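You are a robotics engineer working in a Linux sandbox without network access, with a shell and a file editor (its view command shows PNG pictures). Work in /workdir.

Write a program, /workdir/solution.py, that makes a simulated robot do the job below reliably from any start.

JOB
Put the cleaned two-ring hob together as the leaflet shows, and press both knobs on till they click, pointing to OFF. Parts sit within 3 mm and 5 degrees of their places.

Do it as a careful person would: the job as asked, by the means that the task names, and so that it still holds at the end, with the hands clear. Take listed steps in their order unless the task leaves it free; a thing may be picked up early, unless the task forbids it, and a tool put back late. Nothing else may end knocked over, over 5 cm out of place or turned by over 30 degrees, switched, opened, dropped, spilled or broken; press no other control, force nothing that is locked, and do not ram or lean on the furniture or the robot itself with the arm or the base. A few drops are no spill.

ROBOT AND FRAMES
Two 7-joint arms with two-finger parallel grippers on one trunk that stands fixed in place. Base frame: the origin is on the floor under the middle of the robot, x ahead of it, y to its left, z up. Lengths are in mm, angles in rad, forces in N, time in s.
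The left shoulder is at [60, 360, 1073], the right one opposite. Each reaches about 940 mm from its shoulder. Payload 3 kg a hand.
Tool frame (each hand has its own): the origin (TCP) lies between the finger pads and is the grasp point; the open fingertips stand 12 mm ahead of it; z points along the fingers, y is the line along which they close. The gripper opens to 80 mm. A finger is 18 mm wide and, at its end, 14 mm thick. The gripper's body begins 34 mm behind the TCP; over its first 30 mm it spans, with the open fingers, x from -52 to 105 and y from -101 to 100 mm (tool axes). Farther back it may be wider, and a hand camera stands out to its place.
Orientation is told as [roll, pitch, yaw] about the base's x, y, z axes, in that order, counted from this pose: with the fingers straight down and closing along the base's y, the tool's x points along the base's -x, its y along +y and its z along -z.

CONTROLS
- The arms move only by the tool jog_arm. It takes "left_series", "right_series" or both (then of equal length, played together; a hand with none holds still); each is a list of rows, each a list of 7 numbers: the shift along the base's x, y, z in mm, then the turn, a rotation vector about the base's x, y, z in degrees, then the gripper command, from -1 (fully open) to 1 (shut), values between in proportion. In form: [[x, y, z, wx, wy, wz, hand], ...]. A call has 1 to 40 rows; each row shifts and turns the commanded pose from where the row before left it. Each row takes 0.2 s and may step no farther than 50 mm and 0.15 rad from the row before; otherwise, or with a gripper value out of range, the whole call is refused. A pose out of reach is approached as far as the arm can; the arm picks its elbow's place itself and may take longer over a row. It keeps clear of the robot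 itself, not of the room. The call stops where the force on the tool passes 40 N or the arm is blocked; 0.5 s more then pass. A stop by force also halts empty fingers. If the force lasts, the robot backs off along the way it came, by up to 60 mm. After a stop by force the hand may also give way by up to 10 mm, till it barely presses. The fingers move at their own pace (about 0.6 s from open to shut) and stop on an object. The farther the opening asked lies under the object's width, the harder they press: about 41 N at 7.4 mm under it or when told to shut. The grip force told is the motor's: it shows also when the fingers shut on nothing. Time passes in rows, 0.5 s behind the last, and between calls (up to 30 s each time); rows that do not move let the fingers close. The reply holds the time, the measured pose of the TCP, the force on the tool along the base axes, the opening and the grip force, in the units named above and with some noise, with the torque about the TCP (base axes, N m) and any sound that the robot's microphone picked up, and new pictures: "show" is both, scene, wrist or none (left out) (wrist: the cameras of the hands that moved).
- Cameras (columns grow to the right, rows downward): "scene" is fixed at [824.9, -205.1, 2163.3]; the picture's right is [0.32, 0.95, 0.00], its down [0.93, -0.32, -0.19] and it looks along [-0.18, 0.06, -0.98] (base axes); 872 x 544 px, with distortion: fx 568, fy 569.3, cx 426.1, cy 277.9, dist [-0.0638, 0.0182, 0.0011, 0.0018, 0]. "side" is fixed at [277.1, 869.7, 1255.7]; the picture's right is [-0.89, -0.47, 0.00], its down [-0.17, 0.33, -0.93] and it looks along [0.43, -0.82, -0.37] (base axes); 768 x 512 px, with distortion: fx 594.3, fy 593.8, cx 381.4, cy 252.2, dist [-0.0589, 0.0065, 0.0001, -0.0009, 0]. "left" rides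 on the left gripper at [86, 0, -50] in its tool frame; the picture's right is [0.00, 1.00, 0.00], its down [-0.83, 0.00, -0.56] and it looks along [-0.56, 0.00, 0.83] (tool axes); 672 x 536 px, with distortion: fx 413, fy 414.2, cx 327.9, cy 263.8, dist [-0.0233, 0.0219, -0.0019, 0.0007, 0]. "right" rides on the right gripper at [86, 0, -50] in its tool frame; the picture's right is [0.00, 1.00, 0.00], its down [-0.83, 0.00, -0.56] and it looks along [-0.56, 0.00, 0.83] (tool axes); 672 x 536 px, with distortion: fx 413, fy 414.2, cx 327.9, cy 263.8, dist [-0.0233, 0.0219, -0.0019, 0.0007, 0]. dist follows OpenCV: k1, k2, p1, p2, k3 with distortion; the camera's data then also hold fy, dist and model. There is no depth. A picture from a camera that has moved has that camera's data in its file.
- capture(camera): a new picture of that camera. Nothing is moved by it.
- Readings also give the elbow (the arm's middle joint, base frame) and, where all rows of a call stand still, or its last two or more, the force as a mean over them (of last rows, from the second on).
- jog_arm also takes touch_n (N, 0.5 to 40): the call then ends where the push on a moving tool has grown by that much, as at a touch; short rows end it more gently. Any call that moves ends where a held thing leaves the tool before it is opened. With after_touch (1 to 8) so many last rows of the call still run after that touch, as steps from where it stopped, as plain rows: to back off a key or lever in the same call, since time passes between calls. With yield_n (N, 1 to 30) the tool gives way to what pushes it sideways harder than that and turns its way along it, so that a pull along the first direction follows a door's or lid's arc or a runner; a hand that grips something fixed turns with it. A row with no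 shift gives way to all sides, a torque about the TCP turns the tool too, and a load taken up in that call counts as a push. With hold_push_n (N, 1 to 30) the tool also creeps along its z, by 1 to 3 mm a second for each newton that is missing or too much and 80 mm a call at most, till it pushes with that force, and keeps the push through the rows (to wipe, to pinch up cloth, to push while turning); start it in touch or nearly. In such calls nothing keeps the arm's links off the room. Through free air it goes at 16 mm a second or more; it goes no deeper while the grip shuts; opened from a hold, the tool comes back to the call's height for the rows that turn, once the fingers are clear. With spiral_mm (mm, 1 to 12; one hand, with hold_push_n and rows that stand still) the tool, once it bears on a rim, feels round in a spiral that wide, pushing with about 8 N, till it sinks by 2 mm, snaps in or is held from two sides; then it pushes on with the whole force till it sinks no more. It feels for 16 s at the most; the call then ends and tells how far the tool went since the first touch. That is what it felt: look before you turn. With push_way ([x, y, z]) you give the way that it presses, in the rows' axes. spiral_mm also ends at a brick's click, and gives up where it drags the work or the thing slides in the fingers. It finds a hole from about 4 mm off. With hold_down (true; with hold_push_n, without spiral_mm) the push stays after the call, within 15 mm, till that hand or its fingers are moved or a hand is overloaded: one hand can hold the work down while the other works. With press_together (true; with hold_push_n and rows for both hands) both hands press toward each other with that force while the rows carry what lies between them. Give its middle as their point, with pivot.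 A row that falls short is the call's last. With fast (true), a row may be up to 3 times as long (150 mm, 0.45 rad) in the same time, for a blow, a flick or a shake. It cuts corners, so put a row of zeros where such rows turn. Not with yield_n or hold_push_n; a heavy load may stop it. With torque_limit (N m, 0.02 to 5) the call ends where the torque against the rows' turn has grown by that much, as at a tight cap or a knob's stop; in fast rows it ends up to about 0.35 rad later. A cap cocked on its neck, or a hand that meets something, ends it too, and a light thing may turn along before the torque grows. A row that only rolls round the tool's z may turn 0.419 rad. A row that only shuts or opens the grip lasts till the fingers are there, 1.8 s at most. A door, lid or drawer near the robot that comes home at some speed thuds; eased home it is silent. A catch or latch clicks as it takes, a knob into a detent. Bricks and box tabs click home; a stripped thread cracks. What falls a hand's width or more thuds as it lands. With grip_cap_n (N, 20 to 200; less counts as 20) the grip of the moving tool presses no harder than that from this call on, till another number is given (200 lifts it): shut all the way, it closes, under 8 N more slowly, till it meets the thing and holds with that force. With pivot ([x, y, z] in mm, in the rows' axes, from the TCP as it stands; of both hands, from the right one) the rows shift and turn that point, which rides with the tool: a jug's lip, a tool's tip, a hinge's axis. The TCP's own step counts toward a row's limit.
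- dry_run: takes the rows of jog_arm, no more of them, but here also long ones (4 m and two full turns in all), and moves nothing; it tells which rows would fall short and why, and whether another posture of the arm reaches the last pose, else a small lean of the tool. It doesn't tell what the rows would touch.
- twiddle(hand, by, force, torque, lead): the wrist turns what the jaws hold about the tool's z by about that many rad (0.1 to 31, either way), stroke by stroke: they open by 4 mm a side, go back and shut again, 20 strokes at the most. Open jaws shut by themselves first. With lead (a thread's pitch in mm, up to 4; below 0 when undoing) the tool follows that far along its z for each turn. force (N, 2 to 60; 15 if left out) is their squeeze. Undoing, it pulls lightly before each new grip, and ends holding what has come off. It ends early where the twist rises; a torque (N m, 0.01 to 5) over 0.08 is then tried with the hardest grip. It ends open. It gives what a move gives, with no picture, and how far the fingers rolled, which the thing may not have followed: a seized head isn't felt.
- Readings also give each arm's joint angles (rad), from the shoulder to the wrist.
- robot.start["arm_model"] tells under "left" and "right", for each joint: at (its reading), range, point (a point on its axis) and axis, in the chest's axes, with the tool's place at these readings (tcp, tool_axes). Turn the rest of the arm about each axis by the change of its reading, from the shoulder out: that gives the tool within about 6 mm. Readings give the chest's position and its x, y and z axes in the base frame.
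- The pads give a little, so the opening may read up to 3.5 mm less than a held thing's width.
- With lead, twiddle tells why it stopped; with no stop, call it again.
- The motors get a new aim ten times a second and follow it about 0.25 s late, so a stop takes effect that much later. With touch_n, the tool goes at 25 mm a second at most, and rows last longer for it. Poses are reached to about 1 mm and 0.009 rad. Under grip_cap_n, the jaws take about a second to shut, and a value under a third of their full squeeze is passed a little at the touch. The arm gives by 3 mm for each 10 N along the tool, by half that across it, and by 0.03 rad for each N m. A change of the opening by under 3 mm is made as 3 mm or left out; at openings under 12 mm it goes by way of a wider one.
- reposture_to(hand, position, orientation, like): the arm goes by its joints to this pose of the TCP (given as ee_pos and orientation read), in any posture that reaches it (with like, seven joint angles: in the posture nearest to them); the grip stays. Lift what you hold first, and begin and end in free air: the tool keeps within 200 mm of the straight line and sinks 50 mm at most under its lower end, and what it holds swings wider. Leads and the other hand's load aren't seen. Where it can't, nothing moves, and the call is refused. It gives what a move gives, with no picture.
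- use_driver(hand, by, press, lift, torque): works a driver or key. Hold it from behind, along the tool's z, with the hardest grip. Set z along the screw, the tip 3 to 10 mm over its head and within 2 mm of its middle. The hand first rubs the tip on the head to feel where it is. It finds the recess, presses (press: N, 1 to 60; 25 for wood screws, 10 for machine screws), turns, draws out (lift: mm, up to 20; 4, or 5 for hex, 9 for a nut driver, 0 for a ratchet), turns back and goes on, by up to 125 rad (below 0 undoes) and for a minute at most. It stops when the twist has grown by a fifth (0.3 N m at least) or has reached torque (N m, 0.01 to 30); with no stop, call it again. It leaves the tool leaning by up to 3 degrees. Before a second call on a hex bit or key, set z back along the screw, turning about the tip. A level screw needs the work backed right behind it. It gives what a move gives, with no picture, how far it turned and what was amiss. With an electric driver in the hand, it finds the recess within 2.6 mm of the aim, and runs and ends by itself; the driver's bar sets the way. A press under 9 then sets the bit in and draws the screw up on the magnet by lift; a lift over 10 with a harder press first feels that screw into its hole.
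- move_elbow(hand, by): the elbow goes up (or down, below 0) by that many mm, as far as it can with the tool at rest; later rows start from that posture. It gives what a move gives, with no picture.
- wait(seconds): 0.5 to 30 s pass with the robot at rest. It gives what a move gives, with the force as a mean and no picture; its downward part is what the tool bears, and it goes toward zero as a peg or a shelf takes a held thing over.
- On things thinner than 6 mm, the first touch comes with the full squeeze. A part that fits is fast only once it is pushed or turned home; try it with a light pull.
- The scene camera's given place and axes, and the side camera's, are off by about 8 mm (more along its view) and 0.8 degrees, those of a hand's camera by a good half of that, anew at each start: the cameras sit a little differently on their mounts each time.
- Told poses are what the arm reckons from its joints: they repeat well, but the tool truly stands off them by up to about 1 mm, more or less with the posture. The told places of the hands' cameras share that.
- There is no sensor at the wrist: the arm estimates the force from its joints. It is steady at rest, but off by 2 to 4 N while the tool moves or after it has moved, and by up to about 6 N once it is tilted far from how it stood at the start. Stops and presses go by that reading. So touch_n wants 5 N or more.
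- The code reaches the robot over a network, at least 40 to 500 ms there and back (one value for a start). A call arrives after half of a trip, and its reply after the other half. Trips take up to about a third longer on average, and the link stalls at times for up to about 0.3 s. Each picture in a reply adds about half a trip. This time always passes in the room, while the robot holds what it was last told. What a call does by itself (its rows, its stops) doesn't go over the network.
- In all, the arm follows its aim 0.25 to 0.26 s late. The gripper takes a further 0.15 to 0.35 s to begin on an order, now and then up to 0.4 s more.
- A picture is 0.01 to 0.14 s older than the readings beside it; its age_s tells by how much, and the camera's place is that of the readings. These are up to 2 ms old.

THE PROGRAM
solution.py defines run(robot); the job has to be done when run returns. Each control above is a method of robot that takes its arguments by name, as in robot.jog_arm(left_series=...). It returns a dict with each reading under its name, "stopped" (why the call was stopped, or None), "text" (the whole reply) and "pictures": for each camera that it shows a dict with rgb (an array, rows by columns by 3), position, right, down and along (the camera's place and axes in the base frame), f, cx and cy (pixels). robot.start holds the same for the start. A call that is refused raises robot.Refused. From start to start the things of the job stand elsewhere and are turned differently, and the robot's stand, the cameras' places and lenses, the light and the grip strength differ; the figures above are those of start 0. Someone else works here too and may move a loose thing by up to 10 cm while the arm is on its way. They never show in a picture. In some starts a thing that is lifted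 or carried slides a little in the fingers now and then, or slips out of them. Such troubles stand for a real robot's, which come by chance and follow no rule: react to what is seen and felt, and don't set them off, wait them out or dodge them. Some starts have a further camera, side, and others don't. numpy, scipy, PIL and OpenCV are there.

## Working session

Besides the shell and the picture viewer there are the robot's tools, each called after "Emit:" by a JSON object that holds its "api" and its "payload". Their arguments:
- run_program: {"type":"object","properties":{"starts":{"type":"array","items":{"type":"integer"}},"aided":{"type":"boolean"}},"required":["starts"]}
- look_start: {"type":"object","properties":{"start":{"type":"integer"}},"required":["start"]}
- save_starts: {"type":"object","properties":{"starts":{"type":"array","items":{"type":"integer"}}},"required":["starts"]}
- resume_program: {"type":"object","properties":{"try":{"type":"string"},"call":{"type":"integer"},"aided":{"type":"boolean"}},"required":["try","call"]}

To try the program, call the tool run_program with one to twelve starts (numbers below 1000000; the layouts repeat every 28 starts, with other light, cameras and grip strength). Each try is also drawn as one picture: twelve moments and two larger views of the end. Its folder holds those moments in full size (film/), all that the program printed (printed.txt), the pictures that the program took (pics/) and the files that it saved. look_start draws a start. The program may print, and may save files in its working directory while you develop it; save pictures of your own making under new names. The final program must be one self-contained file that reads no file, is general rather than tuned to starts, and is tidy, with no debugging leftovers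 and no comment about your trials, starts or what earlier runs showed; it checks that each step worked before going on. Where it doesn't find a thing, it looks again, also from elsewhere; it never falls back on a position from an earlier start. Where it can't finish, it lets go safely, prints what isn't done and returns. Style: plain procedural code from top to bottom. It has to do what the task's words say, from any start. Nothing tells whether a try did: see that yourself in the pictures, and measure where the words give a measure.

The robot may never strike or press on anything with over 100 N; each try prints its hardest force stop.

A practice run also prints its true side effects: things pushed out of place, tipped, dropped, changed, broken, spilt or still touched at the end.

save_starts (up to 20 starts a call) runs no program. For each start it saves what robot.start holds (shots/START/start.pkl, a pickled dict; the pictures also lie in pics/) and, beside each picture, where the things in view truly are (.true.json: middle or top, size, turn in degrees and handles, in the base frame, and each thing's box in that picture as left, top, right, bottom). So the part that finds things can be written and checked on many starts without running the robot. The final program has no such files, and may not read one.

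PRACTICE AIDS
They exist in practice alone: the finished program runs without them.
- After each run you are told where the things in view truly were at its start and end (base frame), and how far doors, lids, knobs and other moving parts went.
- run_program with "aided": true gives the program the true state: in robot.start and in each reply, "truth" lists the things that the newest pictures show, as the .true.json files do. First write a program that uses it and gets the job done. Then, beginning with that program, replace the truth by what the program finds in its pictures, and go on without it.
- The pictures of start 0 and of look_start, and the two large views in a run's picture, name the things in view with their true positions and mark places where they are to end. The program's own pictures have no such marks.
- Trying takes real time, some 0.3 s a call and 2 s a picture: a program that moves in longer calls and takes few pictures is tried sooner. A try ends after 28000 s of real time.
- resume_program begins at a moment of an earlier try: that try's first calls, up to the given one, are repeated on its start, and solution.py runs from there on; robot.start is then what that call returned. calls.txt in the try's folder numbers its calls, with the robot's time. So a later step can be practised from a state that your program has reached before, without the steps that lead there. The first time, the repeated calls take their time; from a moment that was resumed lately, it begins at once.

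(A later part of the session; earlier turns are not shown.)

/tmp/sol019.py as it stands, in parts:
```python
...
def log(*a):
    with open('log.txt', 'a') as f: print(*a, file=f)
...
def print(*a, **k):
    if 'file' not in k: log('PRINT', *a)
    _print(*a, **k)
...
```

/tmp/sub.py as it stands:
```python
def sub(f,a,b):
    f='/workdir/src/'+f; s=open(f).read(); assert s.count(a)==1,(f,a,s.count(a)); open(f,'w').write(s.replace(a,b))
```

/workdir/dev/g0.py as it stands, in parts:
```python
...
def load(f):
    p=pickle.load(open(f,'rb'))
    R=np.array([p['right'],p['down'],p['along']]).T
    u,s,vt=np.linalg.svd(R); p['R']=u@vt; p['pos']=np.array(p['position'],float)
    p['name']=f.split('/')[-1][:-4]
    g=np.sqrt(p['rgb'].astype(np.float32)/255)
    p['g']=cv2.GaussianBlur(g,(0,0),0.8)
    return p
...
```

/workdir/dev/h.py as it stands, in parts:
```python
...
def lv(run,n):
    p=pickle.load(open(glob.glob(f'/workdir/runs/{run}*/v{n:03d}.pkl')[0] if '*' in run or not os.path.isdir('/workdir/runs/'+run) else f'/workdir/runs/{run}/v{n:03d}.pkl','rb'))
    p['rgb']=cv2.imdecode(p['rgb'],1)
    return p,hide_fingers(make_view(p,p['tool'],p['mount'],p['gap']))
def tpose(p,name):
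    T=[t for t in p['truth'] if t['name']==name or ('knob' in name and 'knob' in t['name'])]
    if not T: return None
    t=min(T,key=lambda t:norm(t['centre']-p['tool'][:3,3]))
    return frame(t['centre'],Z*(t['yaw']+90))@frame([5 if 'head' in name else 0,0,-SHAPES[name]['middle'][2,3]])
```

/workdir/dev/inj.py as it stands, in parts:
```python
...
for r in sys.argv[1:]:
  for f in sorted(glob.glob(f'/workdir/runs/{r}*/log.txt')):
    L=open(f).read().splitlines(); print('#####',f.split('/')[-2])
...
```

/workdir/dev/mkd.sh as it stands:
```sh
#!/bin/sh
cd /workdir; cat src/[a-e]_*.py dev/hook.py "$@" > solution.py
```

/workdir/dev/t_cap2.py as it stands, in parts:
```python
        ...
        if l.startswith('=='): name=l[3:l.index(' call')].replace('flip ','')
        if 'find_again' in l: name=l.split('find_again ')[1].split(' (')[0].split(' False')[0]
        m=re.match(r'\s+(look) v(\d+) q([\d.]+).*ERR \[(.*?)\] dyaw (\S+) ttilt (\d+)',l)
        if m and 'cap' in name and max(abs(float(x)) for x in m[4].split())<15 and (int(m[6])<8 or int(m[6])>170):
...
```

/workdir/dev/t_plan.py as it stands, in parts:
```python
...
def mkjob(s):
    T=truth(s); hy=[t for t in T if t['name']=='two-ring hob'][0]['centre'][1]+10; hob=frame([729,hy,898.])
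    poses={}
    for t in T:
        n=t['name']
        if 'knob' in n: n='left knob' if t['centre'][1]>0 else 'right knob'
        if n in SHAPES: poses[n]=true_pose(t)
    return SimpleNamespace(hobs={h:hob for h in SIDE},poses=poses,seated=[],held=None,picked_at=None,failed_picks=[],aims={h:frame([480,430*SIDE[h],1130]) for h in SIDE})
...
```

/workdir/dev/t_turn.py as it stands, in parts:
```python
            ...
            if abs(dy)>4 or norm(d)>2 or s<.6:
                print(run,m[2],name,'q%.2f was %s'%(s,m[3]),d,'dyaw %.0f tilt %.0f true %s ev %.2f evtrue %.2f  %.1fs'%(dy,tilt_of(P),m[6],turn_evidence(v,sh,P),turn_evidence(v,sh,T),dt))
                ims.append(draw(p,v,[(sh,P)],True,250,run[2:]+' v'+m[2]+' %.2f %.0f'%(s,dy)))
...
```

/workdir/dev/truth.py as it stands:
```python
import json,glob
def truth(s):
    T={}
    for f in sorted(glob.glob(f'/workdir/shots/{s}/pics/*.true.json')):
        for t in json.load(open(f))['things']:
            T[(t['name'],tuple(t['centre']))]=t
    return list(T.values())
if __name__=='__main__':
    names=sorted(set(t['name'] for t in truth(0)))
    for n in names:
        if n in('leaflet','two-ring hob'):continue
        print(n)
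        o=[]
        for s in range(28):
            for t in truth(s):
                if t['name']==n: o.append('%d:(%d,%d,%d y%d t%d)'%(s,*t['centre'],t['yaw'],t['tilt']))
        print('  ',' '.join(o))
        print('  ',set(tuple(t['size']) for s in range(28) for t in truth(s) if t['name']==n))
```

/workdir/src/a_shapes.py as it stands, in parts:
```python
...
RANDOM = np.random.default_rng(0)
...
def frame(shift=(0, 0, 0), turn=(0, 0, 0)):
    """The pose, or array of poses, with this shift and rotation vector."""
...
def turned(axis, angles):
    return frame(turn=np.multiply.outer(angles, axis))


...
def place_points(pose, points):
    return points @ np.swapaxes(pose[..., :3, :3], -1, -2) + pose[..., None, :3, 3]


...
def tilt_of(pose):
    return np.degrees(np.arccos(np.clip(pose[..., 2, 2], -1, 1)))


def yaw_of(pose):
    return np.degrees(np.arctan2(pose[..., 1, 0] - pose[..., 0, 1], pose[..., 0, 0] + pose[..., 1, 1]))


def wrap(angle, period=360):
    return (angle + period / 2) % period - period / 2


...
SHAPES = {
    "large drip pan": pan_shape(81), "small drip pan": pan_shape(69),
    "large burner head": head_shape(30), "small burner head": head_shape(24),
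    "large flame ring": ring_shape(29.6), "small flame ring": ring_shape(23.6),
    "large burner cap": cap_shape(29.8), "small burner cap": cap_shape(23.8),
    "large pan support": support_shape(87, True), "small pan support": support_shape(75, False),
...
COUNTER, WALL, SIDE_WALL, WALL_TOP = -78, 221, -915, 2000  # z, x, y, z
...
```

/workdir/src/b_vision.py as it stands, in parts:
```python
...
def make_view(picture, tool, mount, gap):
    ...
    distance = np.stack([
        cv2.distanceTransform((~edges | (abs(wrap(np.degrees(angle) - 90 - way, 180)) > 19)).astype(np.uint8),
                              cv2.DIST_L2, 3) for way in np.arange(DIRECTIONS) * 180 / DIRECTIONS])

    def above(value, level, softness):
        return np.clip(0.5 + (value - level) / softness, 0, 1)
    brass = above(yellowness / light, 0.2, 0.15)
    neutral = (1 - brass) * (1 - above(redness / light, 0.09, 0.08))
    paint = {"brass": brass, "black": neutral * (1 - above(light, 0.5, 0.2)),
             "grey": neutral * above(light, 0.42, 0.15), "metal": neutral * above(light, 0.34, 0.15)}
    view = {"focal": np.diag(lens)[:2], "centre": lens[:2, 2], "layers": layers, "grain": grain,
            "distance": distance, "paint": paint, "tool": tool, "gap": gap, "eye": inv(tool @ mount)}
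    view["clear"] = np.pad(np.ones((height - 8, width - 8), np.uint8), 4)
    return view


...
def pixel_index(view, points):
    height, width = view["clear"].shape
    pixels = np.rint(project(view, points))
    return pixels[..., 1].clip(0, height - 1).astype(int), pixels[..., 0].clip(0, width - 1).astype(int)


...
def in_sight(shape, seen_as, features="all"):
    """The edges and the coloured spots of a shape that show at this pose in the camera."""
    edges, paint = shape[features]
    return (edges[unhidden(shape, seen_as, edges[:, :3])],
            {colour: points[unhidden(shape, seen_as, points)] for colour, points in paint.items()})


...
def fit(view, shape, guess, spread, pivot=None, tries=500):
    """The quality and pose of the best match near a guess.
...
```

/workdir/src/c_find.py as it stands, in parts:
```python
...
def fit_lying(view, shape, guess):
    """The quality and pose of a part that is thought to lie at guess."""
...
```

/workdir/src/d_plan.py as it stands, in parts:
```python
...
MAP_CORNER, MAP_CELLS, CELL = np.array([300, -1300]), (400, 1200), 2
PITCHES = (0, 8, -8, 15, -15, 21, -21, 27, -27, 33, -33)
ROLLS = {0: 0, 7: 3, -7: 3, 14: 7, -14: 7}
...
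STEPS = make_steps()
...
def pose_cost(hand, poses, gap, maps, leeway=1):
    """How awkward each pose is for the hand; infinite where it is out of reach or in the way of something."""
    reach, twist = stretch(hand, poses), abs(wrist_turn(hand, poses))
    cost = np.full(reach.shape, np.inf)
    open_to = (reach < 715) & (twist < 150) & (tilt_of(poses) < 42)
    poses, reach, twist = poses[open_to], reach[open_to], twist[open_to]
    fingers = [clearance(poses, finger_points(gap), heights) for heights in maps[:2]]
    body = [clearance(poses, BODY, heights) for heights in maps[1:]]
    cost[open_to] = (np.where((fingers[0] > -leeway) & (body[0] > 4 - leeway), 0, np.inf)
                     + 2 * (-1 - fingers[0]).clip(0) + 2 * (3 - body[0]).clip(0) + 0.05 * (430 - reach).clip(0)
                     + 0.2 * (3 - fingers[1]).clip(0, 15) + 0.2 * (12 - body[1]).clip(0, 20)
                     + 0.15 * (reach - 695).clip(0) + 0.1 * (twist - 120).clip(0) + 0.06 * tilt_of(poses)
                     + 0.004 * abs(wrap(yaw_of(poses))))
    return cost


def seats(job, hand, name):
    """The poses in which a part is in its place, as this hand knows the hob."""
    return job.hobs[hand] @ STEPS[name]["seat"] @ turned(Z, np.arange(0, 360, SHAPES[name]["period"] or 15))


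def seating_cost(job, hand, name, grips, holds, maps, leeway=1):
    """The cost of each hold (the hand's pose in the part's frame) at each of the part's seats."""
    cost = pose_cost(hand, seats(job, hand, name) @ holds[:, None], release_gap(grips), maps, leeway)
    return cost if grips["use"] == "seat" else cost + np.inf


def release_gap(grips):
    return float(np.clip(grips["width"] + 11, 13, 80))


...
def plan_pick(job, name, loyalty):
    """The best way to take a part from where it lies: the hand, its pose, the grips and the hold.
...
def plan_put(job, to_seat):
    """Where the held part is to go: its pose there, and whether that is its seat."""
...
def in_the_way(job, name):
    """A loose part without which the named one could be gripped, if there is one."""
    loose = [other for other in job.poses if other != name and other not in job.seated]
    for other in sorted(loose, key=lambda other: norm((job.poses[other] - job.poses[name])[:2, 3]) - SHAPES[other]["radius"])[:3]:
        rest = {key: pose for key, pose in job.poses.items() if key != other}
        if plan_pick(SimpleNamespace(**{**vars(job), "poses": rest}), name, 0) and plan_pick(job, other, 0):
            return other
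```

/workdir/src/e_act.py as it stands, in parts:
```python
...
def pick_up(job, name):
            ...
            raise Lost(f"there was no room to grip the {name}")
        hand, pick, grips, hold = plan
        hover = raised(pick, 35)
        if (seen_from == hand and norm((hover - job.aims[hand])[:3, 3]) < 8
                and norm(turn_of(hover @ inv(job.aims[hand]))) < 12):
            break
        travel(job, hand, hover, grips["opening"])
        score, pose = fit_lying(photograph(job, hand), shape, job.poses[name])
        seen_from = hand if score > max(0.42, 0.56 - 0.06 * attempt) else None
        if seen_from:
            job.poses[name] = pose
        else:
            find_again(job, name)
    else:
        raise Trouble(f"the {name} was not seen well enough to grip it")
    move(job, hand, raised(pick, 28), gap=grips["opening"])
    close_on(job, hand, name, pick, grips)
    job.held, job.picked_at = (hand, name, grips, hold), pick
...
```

View /tmp/a.png

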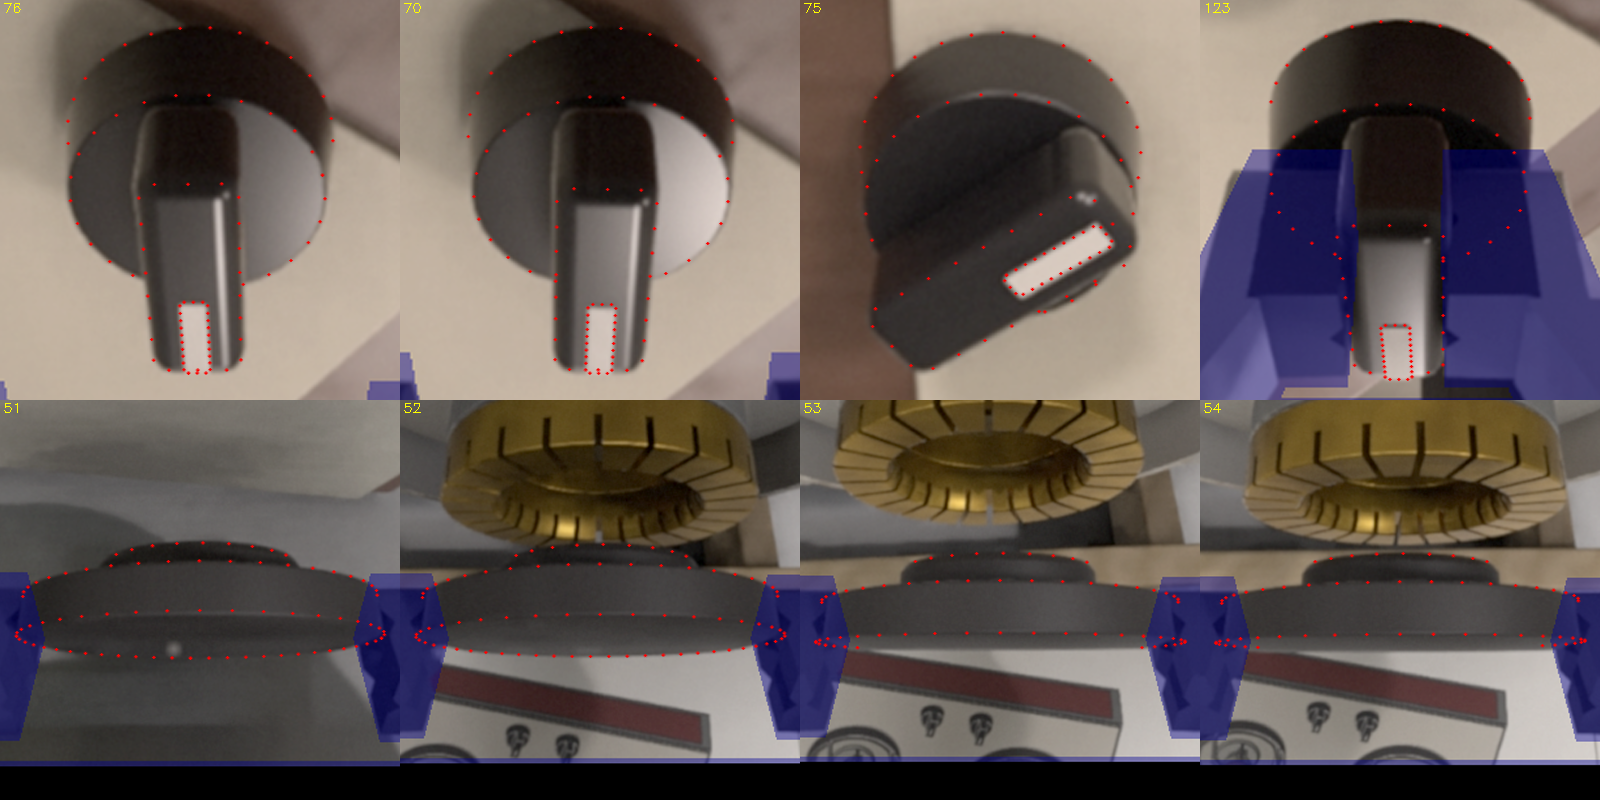

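```bash
cd /workdir; export OMP_NUM_THREADS=1; cat > /tmp/t2.py <<'E'
exec(open('/workdir/dev/h.py').read())
import re,collections
S=collections.defaultdict(list)
for f in sorted(glob.glob('/workdir/runs/0*/log.txt')):
    run=f.split('/')[-2]
    if run<'015': continue
    for l in open(f):
        m=re.match(r'\s+hold v(\d+) q([\d.]+).*ERR \[(.*?)\] dyaw (\S+) ttilt (\d+)',l)
        if m and int(m[5])<8:
            p=pickle.load(open(f'/workdir/runs/{run}/v{int(m[1]):03d}.pkl','rb'))
            if not p['held']: continue
            _,name,hold=p['held']; e=np.array([float(x) for x in m[3].split()])
            if abs(e).max()>12: continue
            pitch=np.degrees(np.arcsin(-hold[2,0])); ex=p['tool'][:3,0].copy(); ex[2]=0; ex/=norm(ex)
            S[name.split(' ',1)[1],int(np.round(pitch/7.)*7)].append((e@ex,float(m[2])))
for k in sorted(S):
    v=np.array(S[k]); print(k,len(v),'mean %.1f sd %.1f max %.1f q %.2f'%(v[:,0].mean(),v[:,0].std(),abs(v[:,0]).max(),v[:,1].min()))
p,v=lv('022_start76',76); sh=SHAPES['right knob']; T=tpose(p,'right knob'); s,P=fit(v,sh,T,(1,1,1,1,1,2))
e,pt=in_sight(sh,v['eye']@P); print(v['layers'][pixel_index(v,place_points(v['eye']@P,pt['black']))]); print(v['layers'][[100,200,60],[500,600,200]])
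E
python /tmp/t2.py
```

```text
('burner cap', -28) 4 mean -3.0 sd 0.8 max 4.3 q 0.61
('burner cap', -14) 2 mean 0.5 sd 0.3 max 0.8 q 0.66
('burner cap', -7) 6 mean -0.2 sd 0.4 max 0.7 q 0.67
('burner cap', 0) 105 mean -0.0 sd 0.4 max 0.9 q 0.49
('burner cap', 7) 1 mean -0.7 sd 0.0 max 0.7 q 0.52
('burner head', -35) 4 mean 1.1 sd 0.7 max 2.2 q 0.74
('burner head', -7) 10 mean 0.1 sd 0.6 max 1.1 q 0.53
('burner head', 0) 197 mean -0.2 sd 0.6 max 2.0 q 0.53
('burner head', 7) 2 mean 0.2 sd 0.6 max 0.8 q 0.63
('burner head', 14) 1 mean 0.1 sd 0.0 max 0.1 q 0.78
('burner head', 28) 1 mean -0.8 sd 0.0 max 0.8 q 0.73
('drip pan', -7) 2 mean 0.1 sd 0.1 max 0.2 q 0.64
('drip pan', 0) 110 mean -0.2 sd 0.5 max 2.4 q 0.54
('flame ring', -42) 1 mean 4.3 sd 0.0 max 4.3 q 0.51
('flame ring', -35) 1 mean -7.1 sd 0.0 max 7.1 q 0.56
('flame ring', -28) 1 mean 0.7 sd 0.0 max 0.7 q 0.47
('flame ring', -21) 2 mean 1.2 sd 1.4 max 2.7 q 0.41
('flame ring', -14) 3 mean -0.6 sd 0.5 max 1.3 q 0.71
('flame ring', -7) 5 mean -0.7 sd 0.5 max 1.3 q 0.64
('flame ring', 0) 117 mean -0.0 sd 0.4 max 1.2 q 0.62
('flame ring', 7) 2 mean -0.1 sd 0.3 max 0.4 q 0.71
('knob', -35) 5 mean -1.5 sd 0.7 max 2.6 q 0.53
('knob', -28) 6 mean -1.4 sd 0.6 max 2.4 q 0.40
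('knob', -21) 2 mean -0.5 sd 0.2 max 0.7 q 0.69
('knob', -14) 13 mean -0.0 sd 0.7 max 1.0 q 0.59
('knob', -7) 8 mean -0.0 sd 0.8 max 1.4 q 0.59
('knob', 0) 105 mean -0.2 sd 0.5 max 1.8 q 0.42
('pan support', -14) 2 mean -1.0 sd 0.1 max 1.1 q 0.75
('pan support', 0) 117 mean -0.4 sd 0.4 max 1.4 q 0.64
('pan support', 7) 1 mean -0.1 sd 0.0 max 0.1 q 0.72
('ring', -21) 2 mean -1.1 sd 0.1 max 1.2 q 0.56
('ring', -14) 3 mean -1.3 sd 0.9 max 2.1 q 0.55
('ring', -7) 1 mean 3.4 sd 0.0 max 3.4 q 0.49
('ring', 0) 54 mean 0.1 sd 1.4 max 8.4 q 0.41
[[0.18 0.09 0.01]
 [0.14 0.07 0.01]
 [0.15 0.05 0.01]]
[[ 0.48  0.09  0.01]
 [ 0.59  0.05 -0.01]
 [ 0.4   0.12  0.02]]
```

```bash
cd /workdir; export OMP_NUM_THREADS=1; rm -f /tmp/a.png; python - <<'E'
exec(open('/tmp/sub.py').read())
sub('b_vision.py','''"black": neutral * (1 - above(light, 0.5, 0.2)),''','''"black": np.maximum(neutral * (1 - above(light, 0.5, 0.2)), 1 - above(light, 0.24, 0.08)),''')
sub('d_plan.py','PITCHES = (0, 8, -8, 15, -15, 21, -21, 27, -27, 33, -33)','PITCHES = (0, 8, -8, 15, -15, 21, -21, 27, -27, 33, -33, -39, -45)')
sub('d_plan.py','(tilt_of(poses) < 42)','(tilt_of(poses) < 48)')
sub('d_plan.py','''    """The cost of each hold (the hand's pose in the part's frame) at each of the part's seats."""
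    cost = pose_cost(hand, seats(job, hand, name) @ holds[:, None], release_gap(grips), maps, leeway)
    return cost if grips["use"] == "seat" else cost + np.inf
''','''    """The cost of each hold (the hand's pose in the part's frame) at each of the part's seats.

    A small part that the hand's camera sees edge-on cannot be measured well enough to seat it.
    """
    cost = pose_cost(hand, seats(job, hand, name) @ holds[:, None], release_gap(grips), maps, leeway)
    edge_on = (holds[:, 2, :1] > 0.33) & (SHAPES[name]["radius"] < 40)
    return np.where(edge_on | (grips["use"] != "seat"), np.inf, cost)
''')
sub('e_act.py','''        seen_from = hand if score > max(0.42, 0.56 - 0.06 * attempt) else None
''','''        confirmed = attempt > 0 and norm((pose - job.poses[name])[:3, 2:] * (15, 1)) < 3.5
        seen_from = hand if score > (0.33 if confirmed else 0.56 - 0.025 * attempt) else None
''')
E
for f in runs/01[5-9]*/log.txt runs/02*/log.txt; do awk -v f=$f '/^==/{w=($0~/wok/)} w&&/hold v|lowered|seat |PRINT|spiral/{print f, $0}' $f; done | awk '{ if (match($0,/ERR \[[^]]*\]/)) {s=substr($0,RSTART+5,RLENGTH-6); split(s,a," "); if (a[1]^2+a[2]^2>6) {k=4}} if(k>0){print; k--}}' | cut -c1-200
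```

```text
runs/015_start10/log.txt    hold v63 q0.17 gap 2.9 (729.1,-50.7,984.8 y-60.2 t0.1) change [-0.  0.  0.] [0. 0. 0.]  ERR [ 3.1 -0.7 -3.5] dyaw 0 ttilt 29
runs/015_start10/log.txt    lowered to (723.5,11.4,985.1 y-1.2 t28.5) miss [-0.3 -0.  15.8] reach 599
runs/015_start10/log.txt       #235 r {'hold_push_n': 8, 'spiral_mm': 3} [728.   15.1 994.9] F [0.5, -0.2, -0.3] gap 2.9 stopped in row 10 (right hand): it sank and bears again, or is held from two si
runs/015_start10/log.txt PRINT wok ring: the wok ring does not go down into its place
runs/015_start10/log.txt    hold v64 q0.44 gap 2.9 (738.9,-46.5,1002.7 y-58.6 t17.9) change [1.9 4.2 3.1] [ 17.8 -10.4  -0.2]  ERR [ 4.3 -0.2 -1.2] dyaw 0 ttilt 17
runs/015_start10/log.txt    hold v65 q0.49 gap 2.9 (729.4,-50.6,984.1 y-60.1 t0.2) change [-0.3 -0.  -0.4] [0.  0.4 0. ]  ERR [ 3.4 -0.6 -3.2] dyaw 0 ttilt 1
runs/015_start10/log.txt    lowered to (725.9,10.8,984.5 y-0.9 t8.2) miss [-0.1 -0.8 -1. ] reach 660
runs/015_start10/log.txt    seat False (-3.0,-0.5,0.2 y-59.8 t0.3)
runs/015_start10/log.txt    hold v69 q0.49 gap 2.9 (712.6,-51.6,994.6 y-59.4 t30.4) change [ -5.4 -12.9  -8.6] [-26.3  15.6   0.3]  ERR [ -8.4  -2.6 -10.3] dyaw 0 ttilt 0
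runs/015_start10/log.txt    hold v70 q0.15 gap 2.9 (729.3,-49.9,985.2 y-59.7 t0.1) change [0. 0. 0.] [0. 0. 0.]  ERR [ -1.7  -2.  -13.1] dyaw 0 ttilt 30
runs/015_start10/log.txt    lowered to (727.2,13.6,994.6 y-0.3 t30.6) miss [ 0.2 -1.5 10.4] reach 584
runs/015_start10/log.txt       #263 l {'hold_push_n': 8, 'spiral_mm': 3} [738.7  13.  993.5] F [0.3, 2.2, 3.3] gap 2.9 stopped in row 10 (left hand): it sank and bears again, or is held from two sides
runs/015_start10/log.txt PRINT wok ring: the wok ring is not seen in its place
runs/015_start7/log.txt    hold v80 q0.03 gap 0.0 (814.8,-520.5,942.5 y-0.1 t5.5) change [0. 0. 0.] [-0. -0.  0.]  ERR [-24.3  56.7 119.1] dyaw 0 ttilt 0
runs/015_start7/log.txt PRINT wok ring: the wok ring has slipped out of the hand
runs/015_start7/log.txt    hold v83 q0.43 gap 3.6 (836.7,-576.8,862.9 y0.0 t0.7) change [-0.6  0.1 -0.3] [ 0.2  0.5 -0. ]  ERR [-0.2  1.1  0.6] dyaw 0 ttilt 0
runs/015_start7/log.txt    hold v84 q0.43 gap 3.6 (731.0,48.7,983.4 y44.8 t1.1) change [ 0.9 -1.1 -1.2] [-0.4 -0.9 -0.2]  ERR [ 0.8 -0.4 -0.9] dyaw 0 ttilt 1
```

```bash
cd /workdir; export OMP_NUM_THREADS=1; cat dev/t_plan.py | head -50; cat > dev/t_look.py <<'E'
exec(open('/workdir/dev/h.py').read())
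import re,collections
S=collections.defaultdict(list); only=sys.argv[1].split(',')
for r in sys.argv[2:]:
  for f in sorted(glob.glob(f'/workdir/runs/{r}*/log.txt')):
    run=f.split('/')[-2]; name=''
    for l in open(f):
        if l.startswith('=='): name=l[3:l.index(' call')].replace('flip ','')
        if 'ASIDE' in l: name=''
        if 'find_again' in l: name=l.split('find_again ')[1].split(' (')[0].split(' False')[0]
        m=re.match(r'\s+(look) v(\d+) q([\d.]+).*ERR \[(.*?)\] dyaw (\S+) ttilt (\d+)',l)
        if m and any(o in name for o in only) and max(abs(float(x)) for x in m[4].split())<12 and (int(m[6])<5 or int(m[6])>175):
            p,v=lv(run,int(m[2])); T=tpose(p,name); sh=SHAPES[name]; inverted=int(m[6])>90
            G=frame(RANDOM.normal(size=3)*[1.5,1.5,1])@T
            if inverted: G=G@sh['middle']@turned(X,180)@inv(sh['middle'])
            if RANDOM.random()<.2 and 'cap' in name: G=G@frame(17.6*Z,180*X)
            s,P=fit_lying(v,sh,G); e=((P-T)@sh['middle'])[:3,3] if not inverted else (P@sh['middle']-T@sh['middle'])[:3,3]
            bad=abs(tilt_of(P)-int(m[6]))>6 or norm(e)>2.6 or (sh['period'] and not inverted and abs(wrap(yaw_of(P)-yaw_of(T),sh['period']))>4)
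            S[name.split(' ',1)[1],inverted].append((s,norm(e)))
            if bad or s<.6: print(run,m[2],name,'q%.2f was %s'%(s,m[3]),e,'tilt %.0f'%tilt_of(P),m[6])
for k,v in S.items(): v=np.array(v); print(k,len(v),'q',np.percentile(v[:,0],[0,10,50]),'err',np.percentile(v[:,1],[50,90,100]))
E
(python dev/t_look.py cap 015 017 019 022 > /tmp/o1 &  python dev/t_look.py knob,support 019 022 >/tmp/o2; wait); cat /tmp/o1 /tmp/o2
```

```text
exec(open('/workdir/dev/h.py').read()); sys.path.insert(0,'/workdir/dev')
from truth import truth
def mkjob(s):
    T=truth(s); hy=[t for t in T if t['name']=='two-ring hob'][0]['centre'][1]+10; hob=frame([729,hy,898.])
    poses={}
    for t in T:
        n=t['name']
        if 'knob' in n: n='left knob' if t['centre'][1]>0 else 'right knob'
        if n in SHAPES: poses[n]=true_pose(t)
    return SimpleNamespace(hobs={h:hob for h in SIDE},poses=poses,seated=[],held=None,picked_at=None,failed_picks=[],aims={h:frame([480,430*SIDE[h],1130]) for h in SIDE})
if __name__=='__main__':
  for s in map(int,sys.argv[1:]):
    job=mkjob(s); t0=time.time(); out=[]
    for n in STEPS:
        if n not in job.poses: out.append(f'({n} unseen)'); continue
        for it in range(3):
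            pl=plan_pick(job,n,.5)
            if pl is None: out.append(f'NOPICK {n} {job.poses[n][:2,3]}'); break
            job.held=(pl[0],n,pl[2],pl[3]); job.picked_at=pl[1]; g,seat=plan_put(job,True); job.held=None
            P=g@pl[3]; roll=norm(turn_of(inv(job.poses[n]@pl[3])@pl[1]))
            if not seat or tilt_of(pl[1])>9 or 'pan' in n or tilt_of(P)>9: out.append(f"{n[0]}{n.split()[-1]}:{pl[0][0]} y{yaw_of(pl[1]):.0f} t{tilt_of(pl[1]):.0f} r{roll:.0f}>y{yaw_of(P):.0f}"+('' if seat else f' @{g[0,3]:.0f},{g[1,3]-job.hobs["left"][1,3]:.0f},{g[2,3]:.0f}')) if 'support' not in n else 0
            job.poses[n]=g
            if seat: break
        else: out.append(f'NEVER {n}')
    print(s,'%.0fs'%(time.time()-t0),' | '.join(out),flush=True)
('burner cap', False) 124 q [0.8  0.86 0.91] err [0.62 1.2  1.91]
('burner cap', True) 18 q [0.76 0.81 0.85] err [1.02 1.23 1.3 ]
('pan support', False) 78 q [0.68 0.73 0.77] err [0.81 1.37 2.18]
('knob', False) 120 q [0.71 0.75 0.84] err [0.85 1.24 1.77]
```

```bash
cd /workdir; export OMP_NUM_THREADS=1; cat > dev/t_shift.py <<'E'
__name__='x'
exec(open('/workdir/dev/t_plan.py').read())
rng=np.random.default_rng(int(sys.argv[1])); names=list(STEPS); t0=time.time(); n=0; st={}
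while time.time()-t0<float(sys.argv[2]):
    s=rng.integers(28); job=mkjob(s); k=rng.integers(13); name=names[k]
    if any(x not in job.poses for x in names): continue
    hob=job.hobs['right']
    for m in names[:k]: job.poses[m]=hob@STEPS[m]['seat']; job.seated.append(m)
    a=rng.uniform(0,7); d=rng.uniform(30,100); P=frame(job.poses[name][:3,3]+d*np.array([np.cos(a),np.sin(a),0]),Z*rng.uniform(-180,180))
    x,y,_=(inv(hob)@P)[:3,3]; r=SHAPES[name]['radius']+(8 if 'head' in name else 0)
    if x+r>WALL-3 or x-r<-212 or abs(y)-r<268 or y+r>640 or y-r<SIDE_WALL: continue
    if any(norm((P-job.poses[m])[:2,3])<r+SHAPES[m]['radius']+5 for m in names[k+1:]): continue
    P[2,3]=822; job.poses[name]=P; n+=1; res='NEVER'
    for it in range(3):
        pl=plan_pick(job,name,.5)
        if pl is None:
            o=in_the_way(job,name); res='aside' if o else 'NOPICK'; break
        job.held=(pl[0],name,pl[2],pl[3]); job.picked_at=pl[1]; g,seat=plan_put(job,True); job.held=None; job.poses[name]=g
        if seat: res='ok%d'%it; break
    st[res]=st.get(res,0)+1
    if res not in('ok0','ok1'): print(s,name,res,P[:2,3],'yaw %.0f'%yaw_of(P),'dist %.0f'%min(norm(P[:3,3]+[0,0,12]-[60,360*q,1073]) for q in (1,-1)),flush=True)
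print(n,st)
E
(python dev/t_shift.py 1 480 > /tmp/o1 &  python dev/t_shift.py 2 480 >/tmp/o2; wait); cat /tmp/o1 /tmp/o2
```

```text
25 right knob NOPICK [ 891.87 -737.85] yaw 30 dist 944
21 wok ring NOPICK [ 859.67 -846.11] yaw -103 dist 966
21 wok ring NOPICK [ 866.37 -828.27] yaw -44 dist 963
25 right knob NOPICK [ 852.78 -822.56] yaw 115 dist 948
3 wok ring NOPICK [ 871.39 -816.51] yaw -171 dist 961
22 large burner head NOPICK [ 907.2  -766.93] yaw 148 dist 970
10 small burner cap aside [ 820.22 -825.8 ] yaw -62 dist 923
25 right knob NOPICK [ 878.93 -791.72] yaw 34 dist 956
10 small burner cap aside [ 826.03 -845.82] yaw 22 dist 938
5 wok ring NOPICK [ 874.97 -804.34] yaw 126 dist 959
21 wok ring NOPICK [ 883.28 -837.37] yaw 5 dist 981
22 large burner head NOPICK [ 898.31 -777.18] yaw -129 dist 966
7 wok ring NOPICK [ 881.14 -792.91] yaw -37 dist 959
3529 {'ok0': 3154, 'ok1': 362, 'NOPICK': 11, 'aside': 2}
22 large burner head NOPICK [ 852.17 -834.96] yaw 117 dist 954
21 small burner cap aside [ 809.54 -840.53] yaw -100 dist 922
22 large burner head NOPICK [ 880.04 -775.38] yaw 175 dist 950
10 small burner cap NOPICK [ 786.59 -913.76] yaw -164 dist 944
24 small burner cap aside [ 876.17 -747.52] yaw 118 dist 935
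22 large burner head NOPICK [ 902.64 -729.34] yaw 85 dist 951
25 right knob NOPICK [ 917.88 -715.95] yaw -165 dist 959
10 small burner cap aside [ 814.3  -810.12] yaw -172 dist 910
8 wok ring NOPICK [ 874.05 -814.87] yaw 168 dist 963
21 wok ring NOPICK [ 880.29 -807.03] yaw 62 dist 964
10 small burner cap aside [ 829.11 -844.11] yaw -19 dist 940
10 small burner cap aside [ 810.38 -864.54] yaw -104 dist 935
22 large burner head NOPICK [ 899.35 -731.92] yaw -168 dist 949
22 large burner head NOPICK [ 905.02 -736.55] yaw -144 dist 955
22 large burner head NOPICK [ 854.59 -826.82] yaw 43 dist 952
25 right knob NOPICK [ 899.57 -713.76] yaw -155 dist 942
3 wok ring NOPICK [ 870.89 -837.49] yaw 147 dist 971
22 large burner head NOPICK [ 896.59 -787.95] yaw -48 dist 970
26 small flame ring NOPICK [ 833.58 -847.49] yaw -124 dist 945
22 large burner head NOPICK [ 865.07 -843.37] yaw -134 dist 969
3465 {'ok1': 372, 'ok0': 3073, 'NOPICK': 15, 'aside': 5}
```

```bash
cd /workdir; sh dev/mkd.sh
```

```text
(no output)
```

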